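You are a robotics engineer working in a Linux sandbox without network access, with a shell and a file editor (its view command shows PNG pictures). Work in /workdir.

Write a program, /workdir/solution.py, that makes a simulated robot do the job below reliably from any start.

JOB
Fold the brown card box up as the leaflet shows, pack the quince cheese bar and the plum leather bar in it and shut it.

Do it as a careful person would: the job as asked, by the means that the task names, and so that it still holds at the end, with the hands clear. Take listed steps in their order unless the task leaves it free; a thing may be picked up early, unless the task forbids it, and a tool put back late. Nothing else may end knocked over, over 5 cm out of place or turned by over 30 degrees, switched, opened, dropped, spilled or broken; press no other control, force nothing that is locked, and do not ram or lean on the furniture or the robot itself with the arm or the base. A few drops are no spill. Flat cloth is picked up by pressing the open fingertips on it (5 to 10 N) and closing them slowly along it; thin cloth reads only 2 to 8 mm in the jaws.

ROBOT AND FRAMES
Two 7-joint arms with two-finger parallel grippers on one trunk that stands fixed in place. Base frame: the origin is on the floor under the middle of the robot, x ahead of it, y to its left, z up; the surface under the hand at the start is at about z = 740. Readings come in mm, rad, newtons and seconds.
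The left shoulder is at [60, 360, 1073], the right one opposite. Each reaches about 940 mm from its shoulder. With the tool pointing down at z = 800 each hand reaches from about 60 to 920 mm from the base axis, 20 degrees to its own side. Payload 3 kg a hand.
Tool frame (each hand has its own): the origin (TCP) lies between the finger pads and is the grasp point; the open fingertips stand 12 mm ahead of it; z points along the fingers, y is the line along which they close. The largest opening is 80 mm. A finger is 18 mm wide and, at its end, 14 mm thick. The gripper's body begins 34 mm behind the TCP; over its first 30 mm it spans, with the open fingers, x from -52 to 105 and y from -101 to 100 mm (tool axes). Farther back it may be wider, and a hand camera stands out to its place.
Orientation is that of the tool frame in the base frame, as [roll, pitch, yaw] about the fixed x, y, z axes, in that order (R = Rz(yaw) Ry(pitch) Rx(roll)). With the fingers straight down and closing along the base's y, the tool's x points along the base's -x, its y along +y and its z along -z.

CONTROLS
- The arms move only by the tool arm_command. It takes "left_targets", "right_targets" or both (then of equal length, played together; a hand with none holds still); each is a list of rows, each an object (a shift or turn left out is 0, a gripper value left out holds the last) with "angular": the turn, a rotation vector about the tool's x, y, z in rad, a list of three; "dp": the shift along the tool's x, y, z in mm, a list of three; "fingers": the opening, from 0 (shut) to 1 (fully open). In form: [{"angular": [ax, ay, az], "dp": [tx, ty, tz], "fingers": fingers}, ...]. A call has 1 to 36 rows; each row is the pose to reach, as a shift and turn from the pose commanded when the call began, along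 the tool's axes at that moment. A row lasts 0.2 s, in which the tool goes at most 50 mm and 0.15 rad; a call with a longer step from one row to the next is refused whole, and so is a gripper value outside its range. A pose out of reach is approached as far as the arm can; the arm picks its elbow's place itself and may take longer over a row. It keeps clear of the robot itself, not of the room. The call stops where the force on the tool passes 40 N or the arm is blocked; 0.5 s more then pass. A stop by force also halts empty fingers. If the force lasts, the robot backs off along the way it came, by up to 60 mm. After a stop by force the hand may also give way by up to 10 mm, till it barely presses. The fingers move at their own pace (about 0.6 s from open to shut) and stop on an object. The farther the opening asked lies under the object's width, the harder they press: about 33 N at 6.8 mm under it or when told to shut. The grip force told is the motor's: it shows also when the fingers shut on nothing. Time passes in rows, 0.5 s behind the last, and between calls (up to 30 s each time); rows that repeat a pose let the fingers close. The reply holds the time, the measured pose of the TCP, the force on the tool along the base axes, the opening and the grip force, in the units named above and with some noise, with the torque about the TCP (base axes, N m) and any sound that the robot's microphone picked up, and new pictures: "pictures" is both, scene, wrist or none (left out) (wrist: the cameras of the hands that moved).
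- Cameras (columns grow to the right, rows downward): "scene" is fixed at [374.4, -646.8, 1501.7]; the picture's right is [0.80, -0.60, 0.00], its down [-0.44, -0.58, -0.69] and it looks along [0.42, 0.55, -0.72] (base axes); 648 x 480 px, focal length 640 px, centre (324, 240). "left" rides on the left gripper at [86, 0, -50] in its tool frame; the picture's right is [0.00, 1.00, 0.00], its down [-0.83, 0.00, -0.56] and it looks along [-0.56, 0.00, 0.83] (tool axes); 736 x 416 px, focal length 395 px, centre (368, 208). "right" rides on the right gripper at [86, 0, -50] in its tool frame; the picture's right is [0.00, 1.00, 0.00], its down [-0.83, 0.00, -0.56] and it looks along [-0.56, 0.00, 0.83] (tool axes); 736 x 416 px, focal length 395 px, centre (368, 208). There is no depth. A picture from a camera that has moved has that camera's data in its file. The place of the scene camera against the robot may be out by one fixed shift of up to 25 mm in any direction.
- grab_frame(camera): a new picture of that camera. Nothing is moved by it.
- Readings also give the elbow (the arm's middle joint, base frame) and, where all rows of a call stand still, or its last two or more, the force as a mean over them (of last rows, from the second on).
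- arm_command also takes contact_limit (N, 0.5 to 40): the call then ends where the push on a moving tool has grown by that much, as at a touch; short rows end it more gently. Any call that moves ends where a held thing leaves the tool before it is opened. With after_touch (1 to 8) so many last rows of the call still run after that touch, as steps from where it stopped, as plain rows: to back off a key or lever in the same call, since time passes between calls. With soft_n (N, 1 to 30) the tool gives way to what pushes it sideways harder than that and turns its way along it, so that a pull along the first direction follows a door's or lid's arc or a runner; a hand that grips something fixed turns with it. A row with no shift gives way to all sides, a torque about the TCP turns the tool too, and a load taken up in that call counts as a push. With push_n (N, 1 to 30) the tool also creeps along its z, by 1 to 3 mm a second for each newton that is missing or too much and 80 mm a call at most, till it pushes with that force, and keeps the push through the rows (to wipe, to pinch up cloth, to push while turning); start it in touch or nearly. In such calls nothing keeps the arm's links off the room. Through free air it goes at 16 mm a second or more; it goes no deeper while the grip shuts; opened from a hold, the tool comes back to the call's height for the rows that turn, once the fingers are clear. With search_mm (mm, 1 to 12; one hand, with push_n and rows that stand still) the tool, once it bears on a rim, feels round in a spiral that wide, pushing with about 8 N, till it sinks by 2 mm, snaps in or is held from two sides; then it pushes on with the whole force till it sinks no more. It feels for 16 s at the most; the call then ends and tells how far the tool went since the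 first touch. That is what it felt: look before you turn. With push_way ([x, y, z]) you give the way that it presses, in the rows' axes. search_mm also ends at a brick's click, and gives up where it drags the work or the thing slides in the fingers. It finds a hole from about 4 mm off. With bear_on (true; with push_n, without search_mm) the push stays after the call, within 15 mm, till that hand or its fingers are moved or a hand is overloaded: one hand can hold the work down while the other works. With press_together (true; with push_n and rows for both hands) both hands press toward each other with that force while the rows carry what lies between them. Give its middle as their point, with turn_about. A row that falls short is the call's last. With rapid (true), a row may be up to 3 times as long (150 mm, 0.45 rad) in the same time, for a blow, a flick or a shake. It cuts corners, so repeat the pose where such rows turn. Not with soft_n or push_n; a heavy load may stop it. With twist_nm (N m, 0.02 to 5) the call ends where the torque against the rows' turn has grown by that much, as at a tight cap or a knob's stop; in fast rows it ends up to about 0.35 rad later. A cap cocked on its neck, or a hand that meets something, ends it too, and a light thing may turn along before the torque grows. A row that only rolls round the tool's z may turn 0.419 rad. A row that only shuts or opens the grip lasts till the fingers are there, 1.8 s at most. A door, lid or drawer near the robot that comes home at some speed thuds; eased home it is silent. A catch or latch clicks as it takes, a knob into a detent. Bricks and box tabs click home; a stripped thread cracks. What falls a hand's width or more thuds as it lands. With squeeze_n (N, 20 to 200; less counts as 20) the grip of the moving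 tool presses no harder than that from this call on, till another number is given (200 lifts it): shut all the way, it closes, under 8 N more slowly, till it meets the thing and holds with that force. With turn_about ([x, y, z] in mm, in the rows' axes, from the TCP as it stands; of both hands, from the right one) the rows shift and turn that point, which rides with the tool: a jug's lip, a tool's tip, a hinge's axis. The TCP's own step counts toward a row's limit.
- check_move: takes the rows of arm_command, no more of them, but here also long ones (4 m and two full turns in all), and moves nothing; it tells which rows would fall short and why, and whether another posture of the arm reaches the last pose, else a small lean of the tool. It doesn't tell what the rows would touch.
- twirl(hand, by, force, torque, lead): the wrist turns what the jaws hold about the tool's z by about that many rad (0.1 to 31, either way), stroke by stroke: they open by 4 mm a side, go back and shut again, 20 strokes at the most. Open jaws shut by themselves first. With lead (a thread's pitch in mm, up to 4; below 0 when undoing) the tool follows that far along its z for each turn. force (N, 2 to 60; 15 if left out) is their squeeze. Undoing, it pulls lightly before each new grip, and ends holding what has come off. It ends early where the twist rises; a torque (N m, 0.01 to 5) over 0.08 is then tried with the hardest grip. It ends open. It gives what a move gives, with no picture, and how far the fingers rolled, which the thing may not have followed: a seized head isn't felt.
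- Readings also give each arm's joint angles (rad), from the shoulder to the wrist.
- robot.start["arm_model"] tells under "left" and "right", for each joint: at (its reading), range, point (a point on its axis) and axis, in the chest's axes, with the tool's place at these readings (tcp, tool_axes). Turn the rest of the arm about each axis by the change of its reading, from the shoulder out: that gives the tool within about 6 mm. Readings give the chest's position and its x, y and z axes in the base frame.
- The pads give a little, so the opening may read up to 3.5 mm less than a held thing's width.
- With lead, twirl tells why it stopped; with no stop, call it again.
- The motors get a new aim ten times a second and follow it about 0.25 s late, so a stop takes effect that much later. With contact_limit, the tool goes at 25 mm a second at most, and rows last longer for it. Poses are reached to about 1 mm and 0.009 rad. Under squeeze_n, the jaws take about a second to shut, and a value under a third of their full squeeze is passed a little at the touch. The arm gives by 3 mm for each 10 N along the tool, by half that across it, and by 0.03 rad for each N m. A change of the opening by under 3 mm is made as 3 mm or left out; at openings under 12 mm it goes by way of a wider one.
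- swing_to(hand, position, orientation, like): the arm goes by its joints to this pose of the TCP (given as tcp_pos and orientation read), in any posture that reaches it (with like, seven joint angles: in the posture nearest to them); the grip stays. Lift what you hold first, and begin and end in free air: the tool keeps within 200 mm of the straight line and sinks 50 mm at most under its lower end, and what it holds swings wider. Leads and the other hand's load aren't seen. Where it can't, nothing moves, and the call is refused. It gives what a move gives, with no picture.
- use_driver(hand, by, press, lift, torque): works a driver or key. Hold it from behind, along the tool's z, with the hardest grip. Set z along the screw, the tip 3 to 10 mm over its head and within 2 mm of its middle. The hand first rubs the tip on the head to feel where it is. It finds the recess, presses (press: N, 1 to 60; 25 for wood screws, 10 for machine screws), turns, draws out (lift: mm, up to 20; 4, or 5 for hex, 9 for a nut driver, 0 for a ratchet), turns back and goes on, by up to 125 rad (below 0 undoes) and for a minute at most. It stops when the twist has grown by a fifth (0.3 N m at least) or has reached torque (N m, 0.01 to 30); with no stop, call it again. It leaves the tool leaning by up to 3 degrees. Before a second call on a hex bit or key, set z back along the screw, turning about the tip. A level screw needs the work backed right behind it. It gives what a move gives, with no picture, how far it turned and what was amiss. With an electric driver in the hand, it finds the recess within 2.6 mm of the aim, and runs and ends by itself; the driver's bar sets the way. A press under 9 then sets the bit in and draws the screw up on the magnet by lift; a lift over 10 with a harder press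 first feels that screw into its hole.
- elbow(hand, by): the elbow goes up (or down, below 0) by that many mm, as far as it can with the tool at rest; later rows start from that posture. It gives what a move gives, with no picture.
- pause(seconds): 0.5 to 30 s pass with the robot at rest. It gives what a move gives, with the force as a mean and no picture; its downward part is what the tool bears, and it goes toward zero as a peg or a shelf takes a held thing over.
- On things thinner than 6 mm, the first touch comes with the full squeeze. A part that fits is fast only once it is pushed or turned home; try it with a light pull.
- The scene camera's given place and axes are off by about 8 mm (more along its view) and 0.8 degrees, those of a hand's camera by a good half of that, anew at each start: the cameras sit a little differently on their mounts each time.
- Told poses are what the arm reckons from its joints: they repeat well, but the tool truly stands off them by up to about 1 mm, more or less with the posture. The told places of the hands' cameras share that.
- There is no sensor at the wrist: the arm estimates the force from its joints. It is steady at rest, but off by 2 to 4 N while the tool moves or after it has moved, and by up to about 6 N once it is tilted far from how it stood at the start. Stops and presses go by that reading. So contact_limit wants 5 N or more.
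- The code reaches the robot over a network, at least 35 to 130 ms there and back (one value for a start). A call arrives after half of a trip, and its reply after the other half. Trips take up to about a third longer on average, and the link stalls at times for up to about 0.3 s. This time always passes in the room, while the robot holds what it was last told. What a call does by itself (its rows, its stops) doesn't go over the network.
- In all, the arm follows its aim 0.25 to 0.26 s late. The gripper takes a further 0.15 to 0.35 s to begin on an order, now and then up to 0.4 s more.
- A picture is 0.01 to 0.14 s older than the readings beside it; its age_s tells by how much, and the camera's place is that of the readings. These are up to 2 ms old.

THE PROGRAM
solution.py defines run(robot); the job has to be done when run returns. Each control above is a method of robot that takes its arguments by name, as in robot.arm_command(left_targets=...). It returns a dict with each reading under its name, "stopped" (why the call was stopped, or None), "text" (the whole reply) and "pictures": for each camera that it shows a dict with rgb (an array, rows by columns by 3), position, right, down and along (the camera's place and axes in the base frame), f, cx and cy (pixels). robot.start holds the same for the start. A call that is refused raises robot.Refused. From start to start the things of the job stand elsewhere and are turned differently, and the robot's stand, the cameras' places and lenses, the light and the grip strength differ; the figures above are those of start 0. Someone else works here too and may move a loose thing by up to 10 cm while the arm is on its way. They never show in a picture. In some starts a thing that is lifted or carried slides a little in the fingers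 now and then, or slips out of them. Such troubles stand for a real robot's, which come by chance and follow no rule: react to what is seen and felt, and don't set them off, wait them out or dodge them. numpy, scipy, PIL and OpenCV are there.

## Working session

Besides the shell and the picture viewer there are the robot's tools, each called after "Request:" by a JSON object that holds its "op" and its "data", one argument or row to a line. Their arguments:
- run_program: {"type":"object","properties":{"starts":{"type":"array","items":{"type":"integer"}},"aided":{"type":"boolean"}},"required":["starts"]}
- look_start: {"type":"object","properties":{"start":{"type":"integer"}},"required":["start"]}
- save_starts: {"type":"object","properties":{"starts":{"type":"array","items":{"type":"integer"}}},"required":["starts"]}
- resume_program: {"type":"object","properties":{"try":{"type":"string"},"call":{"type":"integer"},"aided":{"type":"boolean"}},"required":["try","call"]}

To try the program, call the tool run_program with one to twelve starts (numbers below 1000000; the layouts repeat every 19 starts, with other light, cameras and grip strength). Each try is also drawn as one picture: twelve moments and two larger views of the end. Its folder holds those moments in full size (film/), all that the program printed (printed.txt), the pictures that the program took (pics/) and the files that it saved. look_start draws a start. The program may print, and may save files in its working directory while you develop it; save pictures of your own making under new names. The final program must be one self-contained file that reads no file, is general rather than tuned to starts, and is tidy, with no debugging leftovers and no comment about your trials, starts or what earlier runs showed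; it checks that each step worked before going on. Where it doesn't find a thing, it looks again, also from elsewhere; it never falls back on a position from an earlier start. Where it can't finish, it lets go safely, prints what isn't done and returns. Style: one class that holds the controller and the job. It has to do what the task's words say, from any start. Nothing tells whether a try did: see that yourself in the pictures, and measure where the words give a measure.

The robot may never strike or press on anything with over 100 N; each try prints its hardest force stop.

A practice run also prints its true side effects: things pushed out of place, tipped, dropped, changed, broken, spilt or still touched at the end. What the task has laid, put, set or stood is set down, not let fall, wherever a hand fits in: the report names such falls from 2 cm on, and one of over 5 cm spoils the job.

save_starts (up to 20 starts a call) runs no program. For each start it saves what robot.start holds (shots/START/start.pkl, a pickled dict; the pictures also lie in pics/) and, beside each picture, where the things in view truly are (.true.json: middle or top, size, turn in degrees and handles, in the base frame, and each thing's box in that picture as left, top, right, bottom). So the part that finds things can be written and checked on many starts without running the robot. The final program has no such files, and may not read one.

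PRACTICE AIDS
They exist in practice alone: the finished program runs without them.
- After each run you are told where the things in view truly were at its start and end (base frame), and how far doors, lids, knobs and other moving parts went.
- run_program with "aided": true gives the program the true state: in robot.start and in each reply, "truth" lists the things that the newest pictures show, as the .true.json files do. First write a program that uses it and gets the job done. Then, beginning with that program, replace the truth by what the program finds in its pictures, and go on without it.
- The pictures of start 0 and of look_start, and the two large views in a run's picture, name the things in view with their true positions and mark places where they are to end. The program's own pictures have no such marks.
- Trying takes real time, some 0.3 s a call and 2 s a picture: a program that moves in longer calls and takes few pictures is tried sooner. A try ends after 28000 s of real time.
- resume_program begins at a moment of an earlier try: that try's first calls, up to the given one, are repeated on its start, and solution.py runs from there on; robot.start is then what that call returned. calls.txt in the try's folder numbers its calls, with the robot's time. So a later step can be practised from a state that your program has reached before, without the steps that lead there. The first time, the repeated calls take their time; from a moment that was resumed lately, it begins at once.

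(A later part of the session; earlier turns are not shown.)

```bash
cd /workdir; ls; cat build.sh; wc -l src/*.py; cat src/a_head.py src/b_move.py
```

```text
build.sh
dev
pics
runs
shots
solution.py
src
src_041
src_044
src_045
src_048
start0
#!/bin/sh
# build.sh final | dev [extra files]
cd /workdir
if [ "$1" = final ]; then cat src/[a-f]_*.py src/z_run.py > solution.py; else shift; cat src/[a-f]_*.py dev/hook.py "$@" > solution.py; fi
python3 -c "import ast;ast.parse(open('/workdir/solution.py').read())" && wc -l solution.py
  129 src/a_head.py
  177 src/b_move.py
  148 src/c_see.py
  139 src/d_find.py
  262 src/e_fold.py
  241 src/f_pack.py
    4 src/z_run.py
 1100 total
"""Folds a roll-end mailer box from its flat blank, packs two fruit bars in it and shuts it.

Box frame: the origin lies under the middle of the box's bottom, y points to the front wall.
Lengths are in mm, angles in degrees. A pose is (TCP position, tool axes, opening or None).
"""
import itertools
import math
import re

import cv2
import numpy as np
from scipy.optimize import least_squares
from scipy.spatial.transform import Rotation

X, Y, Z = np.eye(3)
DOWN = np.diag([-1., 1., -1.])
TABLE = 740.
SIDE = {'left': 1, 'right': -1}
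OTHER = {'left': 'right', 'right': 'left'}
BARS = ('quince cheese bar', 'plum leather bar')
LOCKED = {'front': 90, 'top': 82, 'inner': 97, ('ear', -1, 1): 90, ('ear', 1, 1): 90, ('side', -1): 89, ('side', 1): 90}
SPRUNG = {'front': 52, 'top': 50, 'inner': 55}


def vec(*values):
    return np.array(values, float)


def unit(v):
    return v / np.linalg.norm(v)


def sin(angle):
    return math.sin(math.radians(angle))


def cos(angle):
    return math.cos(math.radians(angle))


def wrap(angle, period=360):
    return (angle + period / 2) % period - period / 2


def spin(axis, angle):
    return cv2.Rodrigues(axis * math.radians(angle))[0]


def axes(z, x):
    z = unit(z)
    x = unit(x - z * (x @ z))
    return np.column_stack([x, np.cross(z, x), z])


def blank():
    """The panels, parents first: (parent, point on the crease, way out from it, flat outline)."""
    def strip(parent, way, half):
        return parent, vec(0, half[0][1], 1.5), way * Y, half + [(-x, y) for x, y in half[::-1]]

    def flank(parent, s, half):
        return parent, vec(s * half[0][0], 0, 1.5), s * X, [(s * x, y) for x, y in half]

    panels = {
        'base': strip(None, 0, [(91.5, -86.5), (91.5, 86.5)]),
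        'front': strip('base', 1, [(92.7, 86.5), (92.7, 134.6)]),
        'top': strip('front', 1, [(88.3, 134.6), (88.3, 141.2)]),
        'inner': strip('top', 1, [(88, 141.2), (85.5, 186.3), (67, 186.3), (66, 190), (35, 190), (34, 186.3)]),
        'back': strip('base', -1, [(91, -86.5), (91, -134.7)]),
        'lid': strip('back', -1, [(87, -134.7), (87, -297.6)]),
        'flap': strip('lid', -1, [(82, -297.6), (70.5, -336.5)])}
    for s in (-1, 1):
        panels['side', s] = flank('base', s, [(91.5, -83.2), (139, -83.2), (139, 83.2), (91.5, 83.2)])
        panels['wing', s] = flank('lid', s, [(87, -141), (100, -145), (111, -154), (120, -167), (126.7, -184),
                                             (126.7, -275), (87, -290)])
        for e, tip in ((1, 141.5), (-1, 137.5)):
            outline = [(93.5, 83.2), (93.5, tip), (127.3, tip), (137.3, tip - 20), (137.3, 83.2)]
            panels['ear', s, e] = ('side', s), vec(0, e * 83.2, 1.5), e * Y, [(s * x, e * y) for x, y in outline]
    return panels


def rim_samples():
    """Points along all outlines: their panel's number, their flat place and their direction."""
    rows = []
    for number, (_, _, _, outline) in enumerate(PANELS.values()):
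        corners = np.array(outline, float)
        for a, b in zip(corners, np.roll(corners, -1, 0)):
            count = int(np.linalg.norm(b - a) / 5)
            rows += [(number, *(a + (b - a) * (k + .5) / count), 0, *unit(b - a), 0) for k in range(count)]
    rows = np.array(rows)
    return rows[:, 0].astype(int), rows[:, 1:4], rows[:, 4:]


PANELS = blank()
RIM_PANEL, RIM_POINT, RIM_WAY = rim_samples()


def unfold(box):
    """Turn and shift that take each flat panel to its place in the base frame."""
    placed = {'base': (spin(Z, box['yaw']), vec(box['x'], box['y'], TABLE))}
    for name, (parent, hinge, out, _) in PANELS.items():
        if parent:
            turn, shift = placed[parent]
            fold = spin(vec(out[1], -out[0], 0), box.get(name, 0))
            placed[name] = turn @ fold, shift + turn @ (hinge - fold @ hinge)
    return placed


def carried(box, numbers, points):
    """Where these flat points of these panels are in the base frame."""
    turns, shifts = map(np.array, zip(*unfold(box).values()))
    return np.einsum('nij,nj->ni', turns[numbers], points) + shifts[numbers]


def sample(image, pixels):
    pixels = pixels.astype(np.float32)
    return cv2.remap(image, pixels[..., 0], pixels[..., 1], cv2.INTER_LINEAR)


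class Hitch(Exception):
    """A move or a grip did not go as planned; the step is tried again."""


class OutOfReach(Hitch):
    """The arm could not follow a move."""


class Stuck(Exception):
    """The job cannot go on."""


class BoxPacker:
    def __init__(self, robot):
        self.robot, self.reply = robot, robot.start
        self.aim = {hand: self.measured(hand) for hand in SIDE}
        self.state = {}         # the box's x, y and yaw, its creases' angles, the cameras' mounting errors
        self.card_warmth = {hand: .11 for hand in SIDE}
        self.edge = self.table_end = None
        self.bars = {}          # x, y and yaw of each bar when it was last seen
        self.clicks = 0

    # ------------------------------------------------------------------ moving

    def measured(self, hand):
        return (vec(*self.reply[hand + '_tcp_pos']),
                Rotation.from_euler('xyz', self.reply[hand + '_orientation']).as_matrix())

    def opening(self, hand):
        return self.reply[hand + '_opening']

    def wait(self, seconds):
        self.reply = self.robot.pause(seconds=seconds)

    def move(self, hand, *poses, stride=45, jolts=0, **options):
        """Takes the hand through these poses in straight lines, going on after so many jolts of snapping card."""
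        rows, (start, start_turn) = [], self.aim[hand]
        for position, turn, opening in poses:
            swing = Rotation.from_matrix(start_turn.T @ turn).as_rotvec()
            count = math.ceil(max(np.linalg.norm(position - start) / stride, np.linalg.norm(swing) / .145, 1))
            rows += [(start + (position - start) * k / count,
                      start_turn @ Rotation.from_rotvec(swing * k / count).as_matrix(), opening)
                     for k in range(1, count + 1)]
            start, start_turn = position, turn
        for first in range(0, len(rows), 36):
            if stopped := self.send(hand, rows[first:first + 36], options):
                row = re.search(r'row (\d+)', stopped)
                jolts -= 'left the tool' not in stopped
                if jolts < 0 or not row or 'squeeze_n' in options:
                    raise Hitch(f'the {hand} hand was stopped: {stopped}')
                return self.move(hand, *rows[min(first + int(row[1]), len(rows)) - 1:], stride=stride, jolts=jolts, **options)
        if np.linalg.norm(self.measured(hand)[0] - start) > 12:
            self.aim[hand] = self.measured(hand)
            raise Hitch(f'the {hand} hand fell short')

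    def send(self, hand, rows, options):
        """One call of the arm; tells why it was stopped. A stop makes both hands slack, so the other bears on again."""
        start, start_turn = self.aim[hand]
        targets = [{'dp': (start_turn.T @ (position - start)).tolist(),
                    'angular': Rotation.from_matrix(start_turn.T @ turn).as_rotvec().tolist(),
                    **({} if opening is None else {'fingers': min(max(opening / 80, 0), 1)})}
                   for position, turn, opening in rows]
        try:
            self.reply = self.robot.arm_command(**{hand + '_targets': targets}, **options)
        except self.robot.Refused as refusal:
            raise Hitch(f'a move of the {hand} hand was refused: {refusal}')
        self.clicks += self.reply['text'].count('click')
        stopped, other = self.reply['stopped'], OTHER[hand]
        if stopped:
            bearing, self.aim = self.aim[other], {each: self.measured(each) for each in SIDE}
            if 2 < math.dist(bearing[0], self.aim[other][0]) < 8:
                self.move(other, (*bearing, None), stride=3)
        elif 'out of reach' in self.reply['text']:
            self.aim[hand] = self.measured(hand)
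            raise OutOfReach(f'the {hand} arm could not follow')
        else:
            self.aim[hand] = rows[-1][:2]
        return stopped

    @staticmethod
    def lean_and_heading(hand, turn):
        """Splits a tool orientation; the heading is counted within the range of that hand's wrist."""
        axis = np.cross(-Z, turn[:, 2])
        size = np.linalg.norm(axis)
        lean = axis / max(size, 1e-9) * math.atan2(size, -turn[2, 2])
        x = Rotation.from_rotvec(-lean).apply(turn[:, 0])
        middle = -65 * SIDE[hand]
        return lean, wrap(math.degrees(math.atan2(-x[1], -x[0])) - middle) + middle

    def over(self, hand, pose, clear):
        """The way to a pose: up to that height over the table, across, and down."""
        (start, start_turn), (end, end_turn, opening) = self.aim[hand], pose
        start, end = (vec(*p[:2], max(p[2], TABLE + clear)) for p in (start, end))
        (lean, heading), (end_lean, end_heading) = (self.lean_and_heading(hand, t) for t in (start_turn, end_turn))
        swing = np.linalg.norm(end_lean - lean) + math.radians(abs(end_heading - heading))
        count = math.ceil(max(np.linalg.norm(end - start) / 44, swing / .14, 1))
        way = [(start, start_turn, None)]
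        for t in np.linspace(0, 1, count + 1)[1:]:
            turn = Rotation.from_rotvec(lean + (end_lean - lean) * t).as_matrix()
            way.append((start + (end - start) * t, turn @ spin(Z, heading + (end_heading - heading) * t) @ DOWN, opening))
        return way + [pose]

    def hover(self, hand, position, camera_side):
        """Brings the open hand to rest, pointing down, high over the table, with the arm in a plain posture."""
        pose = position, axes(-Z, camera_side), 80
        here, turn = self.aim[hand]
        if np.linalg.norm(here - position) < 12 and abs(turn - pose[1]).max() < .06 and self.opening(hand) > 78:
            return
        plain = False
        for _ in range(20):
            try:
                self.move(hand, *self.over(hand, pose, 170), pose)
                joints = self.reply[hand + '_joint angles']
                plain = abs(joints[2]) < .9 and abs(joints[4]) < .6
                break
            except OutOfReach:
                if self.aim[hand][0][2] > TABLE + 160:
                    break
        else:
            raise Stuck(f'the {hand} arm cannot rise')
        if not plain:
            self.swing(hand, *pose[:2])
        self.aim[hand] = self.measured(hand)

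    def swing(self, hand, position, turn):
        """Goes to a pose by the joints, which unwinds them."""
        line = self.reach(hand, position)
        shoulder = -SIDE[hand] * math.atan2(line[1], line[0])
        wrist = shoulder + SIDE[hand] * math.radians(self.lean_and_heading(hand, turn)[1])
        try:
            self.reply = self.robot.swing_to(hand=hand, position=position.tolist(), like=[shoulder, .2, 0, 2, 0, .9, wrist],
                                             orientation=Rotation.from_matrix(turn).as_euler('xyz').tolist())
        except self.robot.Refused as refusal:
            print(f'A swing of the {hand} arm was refused:', refusal)

    def rest(self, hand):
        self.hover(hand, vec(600, 420 * SIDE[hand], TABLE + 260), Y * SIDE[hand])

    def raised(self, hand, by, opening=None):
        position, turn = self.aim[hand]
        return position + Z * by, turn, opening

    def withdraw(self, first='left'):
        """One hand after the other lets go and draws back along its fingers."""
        for hand in (first, OTHER[first]):
            position, turn = self.aim[hand]
            if position[2] < TABLE + 220:
                try:
                    if self.reply[hand + '_finger_force'] > 3:
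                        self.move(hand, *[(position, turn, max(self.opening(hand) + 6, 40))] * 3)
                    self.move(hand, (position - (60 if turn[2, 2] < -.25 else 22) * turn[:, 2], turn, None))
                except Hitch as trouble:
                    print('While letting go,', trouble)

    def press(self, hand, pose, clear):
        """Comes down on the card, gently, with a pose that lies a few mm inside it."""
        self.move(hand, *self.over(hand, (pose[0] + 13 * Z, *pose[1:]), clear))
        self.move(hand, pose, pose, stride=3)

    def pinch(self, hand, pose, thickness=3):
        """Shuts the fingers at this pose and makes sure that they hold card."""
        self.move(hand, (*pose[:2], 0), squeeze_n=200)
        self.check_pinch(hand, thickness)

    def check_pinch(self, hand, thickness=3):
        if not -2 < self.opening(hand) - thickness < 3:
            raise Hitch(f'the {hand} hand has no hold of the card')

    @staticmethod
    def reach(hand, point):
        """The level line from that hand's shoulder to a point."""
        return vec(point[0] - 60, point[1] - 360 * SIDE[hand], 0)

    # ------------------------------------------------------------------ poses on the box

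    def at(self, point, fingers, camera_side, opening=None, panel='base', angles=None):
        """The pose with the fingertips at a point of a panel, all given as on the flat blank."""
        turn, shift = unfold({key: self.state[key] for key in ('x', 'y', 'yaw')} | (angles or {}))[panel]
        tool = turn @ axes(fingers, camera_side)
        return shift + turn @ vec(*point) - 12 * tool[:, 2], tool, opening

    def own_end(self, hand):
        """1 if the box's front is on that hand's side, -1 if its lid is."""
        return SIDE[hand] * (1 if cos(self.state['yaw']) > 0 else -1)

    def near_side(self):
        """The sign of the box's x on the side next to the robot."""
        return -self.own_end('left')
```

```bash
cd /workdir; cat src/c_see.py src/d_find.py
```

```text
    # ------------------------------------------------------------------ seeing

    def picture(self, hand):
        return self.prepared(hand, self.robot.grab_frame(camera=hand)['pictures'][hand])

    def prepared(self, hand, shot):
        """A picture with its warmth (red against blue) and the part that no gripper hides."""
        rgb = cv2.GaussianBlur(np.asarray(shot['rgb'], np.float32), (0, 0), .7)
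        view = dict(shot, hand=hand, rgb=rgb, warmth=(rgb[..., 0] - rgb[..., 2]) / (rgb.sum(2) + 25))
        rows, columns = np.indices(rgb.shape[:2])
        aside, opening = abs(columns - shot['cx']), self.reply[hand + '_opening']
        seen = (rows < 300) | (aside < 1.7 * opening - 30) | (aside > 2 * opening + 80 + (rows - 300))
        seen = seen.astype(np.float32)
        position, turn = self.measured(OTHER[hand])
        parts = [(0, 0, -10, 12), (0, 40, -15, 22), (0, -40, -15, 22), (86, 0, -55, 32), (45, 0, -80, 32)]
        parts += [(0, y, -70, 48) for y in (-70, -35, 0, 35, 70)] + [(0, 0, -z, 70) for z in (140, 200, 260)]
        for *centre, radius in parts:
            pixel, depth = self.project(view, position + turn @ centre, depth=True)
            if depth > radius:
                cv2.circle(seen, tuple(map(int, pixel)), int(shot['f'] * radius / depth), 0, -1)
        view['seen'] = seen
        return view

    def camera(self, view, state=None):
        """Place and axes of a view's camera, corrected for how it really sits on its hand."""
        told = np.column_stack([view['right'], view['down'], view['along']])
        mount = vec(*[(state or self.state).get((view['hand'], k), 0) for k in range(6)])
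        return view['position'] + told @ mount[:3], told @ spin(mount[3:], 1)

    def project(self, view, points, state=None, depth=False):
        position, turn = self.camera(view, state)
        local = (points - position) @ turn
        pixels = view['f'] * local[..., :2] / np.maximum(local[..., 2:], 20) + (view['cx'] - .5, view['cy'] - .5)
        return (pixels, local[..., 2]) if depth else pixels

    def on_level(self, view, pixels, height):
        """The points at this height over the table that these pixels show."""
        position, turn = self.camera(view)
        flat = (np.asarray(pixels, float) - (view['cx'] - .5, view['cy'] - .5)) / view['f']
        rays = np.concatenate([flat, np.ones_like(flat[..., :1])], -1) @ turn.T
        return position + rays * (TABLE + height - position[2]) / rays[..., 2:]

    def from_above(self, view, image, xs, ys, height):
        """The image redrawn on a level grid."""
        grid = np.stack(np.meshgrid(xs, ys, [TABLE + height], indexing='ij'), -1)[:, :, 0]
        return sample(image, self.project(view, grid))

    def card(self, view):
        """From 0 where there is no card to 1 where there is."""
        return np.clip((view['warmth'] - self.card_warmth[view['hand']]) / .05 + 1.7, 0, 1).astype(np.float32)

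    def faces(self, state):
        """The outlines of the card's lower face, its middle and its upper face."""
        return [np.c_[PANELS[name][3], np.full(len(PANELS[name][3]), z)] @ turn.T + shift
                for name, (turn, shift) in unfold(state).items() for z in (0, 1.5, 3)]

    def silhouette(self, view, state):
        mask = np.zeros(view['seen'].shape, np.float32)
        faces = self.faces(state)
        pixels = np.round(16 * self.project(view, np.concatenate(faces), state)).astype(np.int32)
        for face in np.split(pixels, np.cumsum([len(face) for face in faces])[:-1]):
            cv2.fillPoly(mask, [face], 1, shift=4)
        return mask

    def contour(self, view, state):
        """The rim samples that lie on the silhouette: panel numbers, flat points, outward normals."""
        mask = self.silhouette(view, state)
        low, high, ahead = (self.project(view, carried(state, RIM_PANEL, RIM_POINT + step), state)
                            for step in (0, 3 * Z, RIM_WAY))
        along = ahead - low
        length = np.linalg.norm(along, axis=1, keepdims=True)
        found = []
        for sign in (-1, 1):
            normal = sign * along[:, ::-1] * (1, -1) / np.maximum(length, 1e-6)
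            upper = (((high - low) * normal).sum(1) > 0)[:, None]
            line = np.where(upper, high, low)[:, None] + normal[:, None] * vec(2, 4, 6, -4)[:, None]
            keep = (sample(mask, line[:, :3]).max(1) < .3) & (sample(view['seen'], line).min(1) > .99)
            keep &= length[:, 0] > .25
            found.append((RIM_PANEL[keep], (RIM_POINT + upper * 3 * Z)[keep], normal[keep]))
        return [np.concatenate(part) for part in zip(*found)]

    def edge_offsets(self, view, pixels, normals, reach):
        """How far out from each pixel the card ends; nan where it does not within reach."""
        steps = np.arange(-reach - 3, reach + 4)
        line = pixels[:, None] + normals[:, None] * steps[:, None]
        card, seen = sample(self.card(view), line), sample(view['seen'], line)
        drop = card[:, :-6] + card[:, 1:-5] + card[:, 2:-4] - card[:, 4:-2] - card[:, 5:-1] - card[:, 6:]
        drop *= (seen[:, :-6] > .99) & (seen[:, 6:] > .99)
        best = (drop * (1 - .5 * (steps[3:-3] / (reach + 1)) ** 2)).argmax(1)
        rows = np.arange(len(best))
        near = card[rows[:, None], best[:, None] + np.arange(1, 6)]
        return np.where(drop[rows, best] > 1.8, steps[best + 3] + near.sum(1) - 2.5, np.nan)

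    def fit(self, views, state, spread, reaches=(16, 10, 6, 4, 3, 3)):
        """Draws the model's silhouette onto the card's edges; gives it with the share that fits.

        spread names the values that may change, each with how far it is likely to be off.
        """
        start, state, share = state, dict(state), 0
        prior = np.diag(1 / vec(*spread.values()) ** 2)
        for reach in reaches:
            slopes, offsets = [], []
            for view in views:
                numbers, points, normals = self.contour(view, state)
                if len(numbers) < 25:
                    return state, 0
                trials = [state] + [{**state, key: state.get(key, 0) + .1} for key in spread]
                pixels, *nudged = [self.project(view, carried(t, numbers, points), t) for t in trials]
                slopes.append(np.column_stack([((p - pixels) * normals).sum(1) / .1 for p in nudged]))
                offsets.append(self.edge_offsets(view, pixels, normals, reach))
            slopes, offsets = np.concatenate(slopes), np.concatenate(offsets)
            found = np.isfinite(offsets)
            slopes, offsets = slopes[found], offsets[found]
            drift = vec(*[state.get(key, 0) - start.get(key, 0) for key in spread])
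            change = np.zeros(len(spread))
            for scale in (reach, reach / 2, reach / 4):
                weights = .3 / (1 + ((offsets - slopes @ change) / scale) ** 2) ** 2
                change = np.linalg.solve((slopes.T * weights) @ slopes + prior,
                                         (slopes.T * weights) @ offsets - prior @ drift)
            state.update({key: state.get(key, 0) + step for key, step in zip(spread, change)})
            share = (abs(offsets - slopes @ change) < 1.5).sum() / len(found)
        return state, share

    def search(self, view, state):
        """The place and turn at which the box, folded as it is, covers the most card in the view."""
        cell, half = 4, 90
        xs, ys = np.arange(0, 1500, cell), np.arange(-1000, 800, cell)
        votes = self.from_above(view, (2 * self.card(view) - 1) * view['seen'], xs, ys, 3)
        votes[xs > 1100] = 0
        eye = self.camera(view)[0]
        best = -np.inf, state
        for yaw in range(0, 360, 3):
            shape = np.zeros((2 * half + 1, 2 * half + 1), np.float32)
            for face in self.faces({**state, 'yaw': yaw})[2::3]:
                level = eye + (face - eye) * (TABLE + 3 - eye[2]) / np.minimum(face[:, 2:] - eye[2], -50)
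                corners = (level[:, 1::-1] - (state['y'], state['x'])) / cell + half
                cv2.fillPoly(shape, [np.round(corners).astype(np.int32)], 1)
            _, score, _, (column, row) = cv2.minMaxLoc(cv2.matchTemplate(votes, shape, cv2.TM_CCORR))
            if score > best[0]:
                best = score, {**state, 'x': float(xs[row + half]), 'y': float(ys[column + half]), 'yaw': yaw}
        return best[1]

    def sweep(self, view, state, loose):
        """The state with those of these creases' angles that cover the most card."""
        votes = (2 * self.card(view) - 1) * view['seen']
        return max((state | dict(zip(loose, angles)) for angles in itertools.product(*loose.values())),
                   key=lambda trial: float((self.silhouette(view, trial) * votes).sum()))

    def locate(self, view, loose):
        """The state that fits the view best, with the share of the outline that fits.

        loose names the creases whose angles are open, each with the angles to try.
        """
        def settle(state):
            spread = {'x': 8, 'y': 8, 'yaw': 3} | {name: 1.5 for name in PANELS if abs(state.get(name, 0)) > 2}
            state = self.fit([view], state, spread | dict.fromkeys(loose, 1.5), (16, 10, 6))[0]
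            return self.fit([view], self.sweep(view, state, loose), spread | dict.fromkeys(loose, 8), (8, 5, 4, 3, 3))

        found = [settle(self.state), settle(self.sweep(view, self.state, loose))]
        if all(share < .8 for _, share in found):
            found.append(settle(self.search(view, self.state)))
        state, share = max(found, key=lambda pair: pair[1])
        return self.state | {key: state[key] for key in ('x', 'y', 'yaw', *loose)}, share

    def look(self, hand, back, loose=None, across=0, height=230, aside=False):
        """Finds the box with the camera standing `back` from its middle: on that hand's side, or on the robot's."""
        for _ in range(6):
            side, other = (self.near_side() * X, Y) if aside else (self.own_end(hand) * Y, X)
            position, turn, _ = self.at(side * (back - 86) + other * across + Z * (height - 12), -Z, side)
            line = self.reach(hand, position)
            self.hover(hand, position - unit(line) * max(0, np.linalg.norm(line) - 770), turn[:, 0])
            view = self.picture(hand)
            state, share = self.locate(view, loose or {})
            moved = math.hypot(state['x'] - self.state['x'], state['y'] - self.state['y'])
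            moved += 3 * abs(wrap(state['yaw'] - self.state['yaw']))
            if share > .65:
                self.state = state
                if moved < 30:
                    return view
            else:
                height, back = min(height + 60, 380), back + 50
        raise Stuck('the box cannot be made out')

    def ear_angle(self, view, ear):
        """An ear stands against other card, so its angle is read from the shading at its cut rim."""
        grey = np.log(view['rgb'].sum(2) + 25)
        rim = RIM_PANEL == list(PANELS).index(ear)
        rim &= (abs(RIM_POINT[:, 0]) > 100) & (abs(RIM_POINT[:, 1]) > 95)

        def contrast(angle):
            pixels, ahead = (self.project(view, carried(self.state | {ear: angle}, RIM_PANEL[rim],
                                                        RIM_POINT[rim] + 1.5 * Z + step)) for step in (0, RIM_WAY[rim]))
            along = (ahead - pixels) / np.linalg.norm(ahead - pixels, axis=1, keepdims=True)
            line = pixels[:, None] + (along[:, ::-1] * (1, -1))[:, None] * np.arange(-4, 5)[:, None]
            steps = abs(np.diff(sample(grey, line), axis=1)).sum(1)
            return np.sqrt(steps * sample(view['seen'], line).min(1)).mean()

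        return max(np.arange(-24, 120.), key=contrast)

    def survey(self, first_y):
        """Finds the flat blank and the table's edges; the blank's views also calibrate both cameras."""
        self.rest('left')
        self.hover('right', vec(540, first_y, TABLE + 330), -X)
        views = [self.picture('right')]
        middle = self.on_level(views[0], (views[0]['cx'], views[0]['cy']), 0)
        self.state = self.search(views[0], {'x': middle[0], 'y': middle[1]})
        y = min(max(self.state['y'], -350), -80)
        for hand, position, side in (('right', (670, y + 130), Y), ('right', (670, y - 250), -Y),
                                     ('left', (660, y + 190), Y), ('left', (560, y + 170), -X)):
            if hand == 'left':
                self.rest('right')
            self.hover(hand, vec(*position, TABLE + 290), side)
            views.append(self.picture(hand))
        spread = {'x': 20, 'y': 20, 'yaw': 5} | {(hand, k): 4 if k < 3 else .5 for hand in SIDE for k in range(6)}
        state = self.fit(views, self.state, spread, (24, 20, 16, 10, 6))[0]
        for hand in SIDE:
            self.card_warmth[hand] = np.median(np.concatenate(
                [view['warmth'][self.silhouette(view, state) * view['seen'] > 0] for view in views if view['hand'] == hand]))
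        self.state = self.fit(views, state, spread, (10, 6, 4, 3, 3))[0]
        if min(self.fit([view], self.state, {'x': 1e-3}, (3,))[1] for view in views) < .7:
            raise Hitch('the views of the blank do not agree')
        self.hover('left', vec(580, 230, TABLE + 330), -X)
        views.append(self.picture('left'))
        self.edge = self.table_edge(views[1:4], np.arange(700, 400., -1), np.arange(-600, 200., 4), 0)
        self.table_end = self.table_edge(views[-1:], np.arange(self.edge + 20, self.edge + 330, 4), np.arange(250, 650.), 1)
        for name in BARS:
            sightings = [bar for view in views if (bar := self.spot_bar(view, name))]
            if sightings:
                self.bars[name] = min(sightings, key=lambda bar: bar['misfit'])

    def table_edge(self, views, xs, ys, axis):
        """Where the blue top ends, going along the grid's xs (axis 0) or ys (axis 1)."""
        votes = 0
        for view in views:
            clear = view['seen'] * (1 - cv2.dilate(self.silhouette(view, self.state), np.ones((9, 9))))
            blue = (view['warmth'] < self.card_warmth[view['hand']] - .165).astype(np.float32)
            clear, blue = (np.moveaxis(self.from_above(view, image, xs, ys, 0), axis, 0) for image in (clear, blue))
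            votes = votes + (clear[:-8] * clear[8:] * blue[:-8] * (1 - blue[8:])).sum(1)
        return float((xs, ys)[axis][4 + np.convolve(votes, np.ones(7), 'same').argmax()])

    def spot_bar(self, view, name):
        """Fits a bar's outline to the patch of its colour; misfit tells how well, in pixels."""
        red, green, blue = np.moveaxis(view['rgb'], 2, 0)
        if name == BARS[0]:
            colour = (view['warmth'] > self.card_warmth[view['hand']] + .055) & (green > .68 * red)
        else:
            colour = (red + blue) / 2 - green > .05 * (red + green + blue + 25)
        colour = cv2.morphologyEx((colour & (view['seen'] > 0)).astype(np.uint8), cv2.MORPH_OPEN, np.ones((3, 3)))
        colour = cv2.morphologyEx(colour, cv2.MORPH_CLOSE, np.ones((7, 7)))
        ways = vec(*[(cos(a), sin(a)) for a in range(0, 360, 5)])
        corners = vec(*[(x, y, z) for x in (-54, 54) for y in (-23, 23) for z in (1.5, 18.5)])
        found = []
        for outline in cv2.findContours(colour, cv2.RETR_EXTERNAL, cv2.CHAIN_APPROX_NONE)[0]:
            hull = cv2.convexHull(outline)[:, 0]
            (x, y), size, yaw = cv2.minAreaRect(self.on_level(view, hull, 12)[:, :2].astype(np.float32))
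            if not (1500 < size[0] * size[1] < 14000 and self.edge < x < self.edge + 520 and y < self.table_end):
                continue

            def misses(bar):
                pixels = self.project(view, corners @ spin(Z, bar[2]).T + vec(bar[0], bar[1], TABLE + 1))
                return (pixels @ ways.T).max(0) - (hull @ ways.T).max(0) - .5

            result = least_squares(misses, (x, y, yaw + 90 * (size[1] > size[0])), loss='soft_l1')
            found.append(dict(zip(('x', 'y', 'yaw'), result.x), misfit=result.fun.std()))
        return min(found, key=lambda bar: bar['misfit'], default=None)

    def find_bar(self, name):
        """Looks at a bar from close by, searching the table where it is not at its last place."""
        places = [(self.edge + dx, y) for y in (250, 50, -150) for dx in (100, 300)]
        for _ in range(10):
            last = self.bars.pop(name, None)
            if not last and not places:
                break
            target = vec(*((last['x'], last['y']) if last else places.pop(0)), 0)
            hand = 'left' if np.linalg.norm(self.reach('left', target)) < 900 else 'right'
            line = self.reach(hand, target)
            if SIDE[hand] * (target[1] - self.aim[OTHER[hand]][0][1]) < 280:
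                self.rest(OTHER[hand])
            back = max(50 if last else 90, np.linalg.norm(line) - 750)
            self.hover(hand, target - unit(line) * back + Z * (TABLE + (210 if last else 320)), -line)
            bar = self.spot_bar(self.picture(hand), name)
            if bar:
                self.bars[name] = bar
                if math.dist(target[:2], (bar['x'], bar['y'])) < (50 if bar['misfit'] < 2.5 else 15):
                    return bar
        raise Stuck(f'the {name} cannot be found')
```

```bash
cd /workdir; cat src/e_fold.py
```

```text
    # ------------------------------------------------------------------ placing the box

    def standing_sides(self):
        return [s for s in (self.near_side(), -self.near_side()) if self.state.get(('side', s), 0) > 40]

    def is_at(self, inset, y, yaw, slack):
        askew = slack / 2 if self.state.get(('side', -1), 0) > 84 else slack
        return (abs(self.state['x'] - self.edge - inset) < slack and abs(self.state['y'] - y) < 25
                and abs(wrap(self.state['yaw'] - yaw)) < askew)

    def bring(self, hand, inset, y, yaw, _):
        """Takes the box to this distance from the table's edge, this y and this yaw (0 or -180)."""
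        goal = {'x': self.edge + inset, 'y': y, 'yaw': yaw}
        if standing := self.standing_sides():
            self.carry(hand, standing, goal)
        else:
            self.drag(hand, goal)
        self.state.update(goal)

    def drag(self, hand, goal):
        """Slides the flat blank under the open fingertips. They slip, and it turns only while it travels."""
        start, turn, _ = self.at((0, -30, -4), -Z, self.own_end(hand) * Y)
        end = start + (vec(goal['x'], goal['y'] - 30, start[2]) - start) / .87
        angle, direct = wrap(goal['yaw'] - self.state['yaw']), np.linalg.norm(end - start)
        detour = np.clip(4 * abs(angle) - direct / 2, 0, 90)
        gone = np.cumsum([direct, detour, detour])
        self.press(hand, (start, turn, 80), 60)
        self.move(hand, *[(point, spin(Z, 2.2 * angle * share) @ turn, None)
                          for point, share in zip((end, end - detour * Y, end), gone / gone[-1])], stride=10)
        self.move(hand, self.raised(hand, 30))

    def carry(self, hand, standing, goal):
        """Slides the box by a side wall. In a half turn its short end passes on the far side."""
        turn = goal['yaw'] + 90 - wrap(self.state['yaw'] + 90)
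        s, camera_side = standing[0], self.own_end(hand) * Y
        if abs(turn) > 50:
            s, camera_side = min(standing), -Y
        wall = 'side', s
        angle = self.state[wall]

        def pose(opening, height=24, angle=angle):
            return self.at((s * (91.5 + height), -50, 1.5), -s * X, camera_side, opening, wall, {wall: angle})

        self.move(hand, *self.over(hand, pose(34, 75), 90), pose(34))
        self.pinch(hand, pose(0))
        grip, tool, _ = pose(0, angle=max(angle, min(angle + 7, 88)))
        pivot = self.at((0, -70, 0), -Z, Y)[0]
        self.state.update(goal)
        shift = self.at((0, -70, 0), -Z, Y)[0] - pivot
        way = [(grip, tool, 0)]
        for t in np.linspace(0, 1, 4 + int(abs(turn) / 8))[1:]:
            swung = spin(Z, turn * t)
            bulge = vec(-50, -35, 0) * abs(turn) / 180 * math.sqrt(abs(sin(180 * t))) + 2 * Z * (t < 1)
            way.append((pivot + shift * t + bulge + swung @ (grip - pivot), swung @ tool, 0))
        self.move(hand, *way, pose(0))
        self.move(hand, pose(34))
        self.move(hand, pose(34, 75))

    def hold(self, hand, y, top):
        """Presses the box onto the table at this y, where its card is that high."""
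        self.look_unmoved(hand)
        self.press(hand, self.at((0, y, top - 5), -Z, self.own_end(hand) * Y, 50), 110)

    def look_unmoved(self, hand, back=215, slack=8):
        x, y, yaw = (self.state[key] for key in ('x', 'y', 'yaw'))
        view = self.look(hand, back)
        if math.hypot(self.state['x'] - x, self.state['y'] - y) > slack or abs(wrap(self.state['yaw'] - yaw)) > slack / 2:
            raise Hitch('the box has moved')
        return view

    # ------------------------------------------------------------------ folding

    def bend_up(self, hand, name, y, grip):
        """Takes a side or wing that overhangs the table's edge and bends it up."""
        _, hinge, out, _ = PANELS[name]

        def pose(angle, opening, radius=grip):
            return self.at(hinge + y * Y + out * radius, -out, self.own_end(hand) * Y, opening, name, {name: angle})

        self.move(hand, *self.over(hand, pose(90, 50, 90), 90), pose(55, 50, 75), pose(20, 50, 58), pose(20, 50))
        self.pinch(hand, pose(20, 0))
        self.move(hand, *[pose(angle, 0) for angle in np.linspace(20, 103, 11)[1:]])
        self.move(hand, pose(80, 0), pose(62, 0), pose(60, 40), pose(60, 40), pose(70, 60, 70))
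        self.state[name] = 52

    def press_over(self, hand, name, y, most):
        """One finger pins the card while the other folds a bent side or wing far over, so that it stays up."""
        _, hinge, out, outline = PANELS[name]
        width, start = abs(outline[-2][0] - hinge[0]), self.state[name]
        pin = min(78, 84 - width * cos(start))

        def fork(lean, opening, height=-8):
            span = 14 + opening / 2
            point = hinge + y * Y + out * (span * cos(lean) - pin) + Z * (1.5 + height + span * sin(lean))
            return self.at(point, out * sin(lean) - Z * cos(lean), self.own_end(hand) * Y, opening)

        def pushing(angle):
            """The outer finger's corner bears on the panel as far from the crease as a lean of 28 degrees allows."""
            radius = min(width - 8, (pin * sin(28) + 1.5) / max(sin(angle - 28), .1))
            x, z = pin + radius * cos(angle) + 1.5 * sin(angle), radius * sin(angle) - 1.5 * cos(angle) - 1.5
            return fork(math.degrees(math.atan2(z, x)), min(math.hypot(x, z) - 14, 80))

        closing = [pushing(angle) for angle in np.linspace(start - 15, most, 15)]
        self.move(hand, *self.over(hand, fork(10, 80, 55), 90), fork(10, 80, 3))
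        self.move(hand, fork(10, 80, -2), fork(10, 80), fork(10, 80), *closing)
        self.wait(6)
        self.move(hand, *closing[-3:1:-2], fork(17, 76, 5), fork(10, 76, 60))
        self.state[name] = .59 * most
        if name[0] == 'side':
            self.state.update({('ear', name[1], e): min(0, 136 - most) for e in (-1, 1)})

    def open_ears(self, view, e):
        """The ears at that end that do not stand in yet."""
        ears = [('ear', s, e) for s in (self.near_side(), -self.near_side())]
        self.state.update({ear: self.ear_angle(view, ear) for ear in ears})
        return [ear for ear in ears if self.state[ear] < 78]

    def fold_ears(self, hand, e):
        self.hold(OTHER[hand], -180 if e > 0 else 170, 3)
        for ear in self.open_ears(self.look_unmoved(hand), e):
            s, start = ear[1], self.state[ear]

            def pose(angle, opening, up=0):
                return self.at((s * (119.5 + up), e * 125, 1.5), -s * X, e * Y, opening, ear, {('side', s): 88, ear: angle})

            self.move(hand, *self.over(hand, pose(start, 40, 40), 90), pose(start, 40))
            self.pinch(hand, pose(start, 0))
            self.move(hand, *[pose(angle, 0) for angle in np.arange(147, start, -8)[::-1]])
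            self.wait(3)
            self.move(hand, *[pose(angle, 0) for angle in range(138, 89, -8)], pose(90, 30), pose(90, 30, 45))
            self.state[ear] = 83
        self.move(OTHER[hand], self.raised(OTHER[hand], 60))

    def lift(self, hand, name, x, y, highest, rest):
        """Takes a flat panel by its end beside the table's edge, with the hand level, and swings it up."""
        out, camera_side = self.near_side() * X, self.own_end(hand) * Y
        tips = x * out + vec(0, y, 1.5)

        def pose(angle, opening, back=0):
            return self.at(tips + back * out, -out, camera_side, opening, name, {name: angle})

        way_in = [self.at(tips + 24 * out + up * Z, -out * sin(tilt) - Z * cos(tilt), camera_side, 36)
                  for tilt, up in ((0, 130), (45, 90), (80, 50))]
        self.move(hand, *self.over(hand, way_in[0], 130), *way_in[1:], pose(0, 36, 24), pose(0, 36, 24), pose(0, 36))
        self.pinch(hand, pose(0, 0))
        self.move(hand, *[pose(angle, 0) for angle in np.arange(highest, 0, -8)[::-1]])
        self.check_pinch(hand)
        self.wait(2)
        self.move(hand, *[pose(angle, 0) for angle in np.arange(rest, highest, 8)[::-1]], pose(rest, 20))
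        self.move(hand, pose(rest, 20, 24), pose(rest, 20, 24), *way_in[::-1])
        self.state[name] = rest

    def crease_back(self):
        """Tips the tray onto its back wall, which folds that wall up, and sets it down again."""
        hand, hinge = 'left', PANELS['back'][1]

        def pose(angle, opening, up=0):
            tipped = spin(X, angle)
            return self.at(hinge + tipped @ (vec(0, 83.2, 24 + up) - hinge), tipped @ -Z, self.near_side() * X, opening)

        self.move(hand, *self.over(hand, pose(0, 40, 50), 100), pose(0, 40))
        self.pinch(hand, pose(0, 0), thickness=9.5)
        arc = [pose(angle, 0) for angle in np.linspace(0, 92, 13)]
        self.move(hand, *arc[1:])
        self.wait(1)
        self.move(hand, *arc[-2::-1])
        self.move(hand, *[pose(0, 40)] * 3, pose(0, 40, 60))
        self.state['back'] = 30

    def lay_lid_down(self):
        """Presses the lid back onto the table, where its wings and its flap are folded."""
        start = self.state['back'] + 12

        def pose(angle, up):
            point = vec(0, -86.5 - 100 * cos(angle), 100 * sin(angle) + up)
            return self.at(point, -Z, Y, 50)

        self.hold('right', 83, 52)
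        self.move('left', *self.over('left', pose(start, 20), 220))
        self.move('left', *[pose(angle, 5) for angle in np.linspace(start, 0, 8)], stride=8)
        self.move('left', pose(0, -1), pose(0, -1), stride=3)
        self.wait(4)
        self.move('left', pose(0, 130))
        self.move('right', self.raised('right', 60))
        self.state['back'] = 0

    def pin_bottom(self, hand):
        """Pins the box's bottom with the fingertips, reaching in between the back ears."""
        self.look_unmoved(hand)
        self.press(hand, self.at((0, -74, 1), vec(0, sin(20), -cos(20)), -Y, 20), 100)

    def roll_front(self):
        """Pushes the front wall up, rolls it over the ears, squeezes it flat and bears on it with the palm."""
        hand, self.clicks = 'right', 0

        def jaws(corner, opening, lean, shut=False):
            """corner: y and z of the inner finger's pad corner."""
            y, z = corner + vec(cos(lean), -sin(lean)) * opening / 2
            return self.at((0, y, z), vec(0, -sin(lean), -cos(lean)), self.near_side() * X, 0 if shut else opening)

        def knuckle(corner):
            return jaws(corner + 14 * vec(cos(20), -sin(20)), 50, 20)

        def on_front(angle, radius=88):
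            return knuckle(vec(86.5, 1.5) + radius * vec(cos(angle), sin(angle)) + 1.5 * vec(sin(angle), -cos(angle)))

        def on_inner(angle, radius):
            top = min(.8 * angle, 90)
            corner = vec(86.5, 49.6) + 6.6 * vec(-sin(top), cos(top))
            corner += radius * vec(-sin(angle), cos(angle)) + 1.5 * vec(cos(angle), sin(angle))
            lean = np.interp(angle, (100, 150), (20, 0))
            return knuckle(corner) if angle <= 70 else jaws(corner, min(50, (88 - corner[0]) / cos(lean)), lean)

        def squeeze(lean, opening, z=14):
            return jaws(vec(88, z) - opening * vec(cos(lean), -sin(lean)), opening, lean, shut=True)

        def straddle(angle, opening, out=0):
            """The outer finger's pad corner on the front wall, the inner finger over what has been rolled before."""
            corner = vec(86.5, 1.5) + 42 * vec(cos(angle), sin(angle)) + 1.5 * vec(sin(angle), -cos(angle))
            return jaws(corner + out * vec(sin(40), cos(40)) - opening * vec(cos(40), -sin(40)), opening, 40)

        def follow(*poses, stride=8):
            self.move(hand, *poses, stride=stride, jolts=2)

        self.pin_bottom('left')
        self.look_unmoved(hand)
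        start = max(self.state['front'], 22)
        if self.state['top'] + self.state['inner'] < 55:
            self.move(hand, *self.over(hand, on_front(start - 3, 125), 120))
            self.move(hand, knuckle(vec(86.5 + 125 * cos(start), 85 * sin(start))),
                      *[on_front(angle) for angle in np.linspace(start, 90, 9)])
            follow(*[on_inner(*point) for point in ((10, 36), (20, 36), (30, 36), (45, 36), (60, 37), (70, 38),
                                                    (80, 34), (90, 34))])
        else:
            start = max(start - 10, 38)
            self.move(hand, *self.over(hand, straddle(start, 80, 50), 130), straddle(start, 80))
            follow(*[straddle(angle, 80) for angle in np.linspace(start, 90, 7)])
            follow(*[straddle(90, opening) for opening in (72, 64, 56, 48, 48)])
        for stage in (((100, 35), (110, 37), (120, 39), (130, 42), (140, 44), (148, 44)), ((157, 40), (165, 38))):
            follow(*[on_inner(*point) for point in stage])
        for lean, opening in ((0, 18), (4, 16), (8, 14), (12, 12), (6, 11), (0, 10)) * 2:
            follow(squeeze(lean, opening), stride=45)
            if lean == 0 and self.opening(hand) < 10.5:
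                break
        for z in (3, 1, -1, -3):
            if self.clicks or self.opening(hand) > 11.5:
                break
            position, turn, _ = squeeze(0, 10, z)
            self.move(hand, self.raised(hand, 0, 13))
            self.move(hand, (position, turn, 13), stride=3)
            self.move(hand, (position, turn, 0))
        self.move(hand, (*squeeze(0, 10, 6)[:2], 40))
        self.move(hand, self.raised(hand, 120))
        self.move('left', self.raised('left', 70))
        self.state.update(LOCKED if self.clicks else SPRUNG)

    def press_front(self):
        """Presses on the rolled front wall, which drives its tabs into their slots."""
        self.state.update(LOCKED)
        self.press('right', self.at((0, 83, 46), -Z, self.near_side() * X, 0), 110)
        self.move('right', self.raised('right', 50))
```

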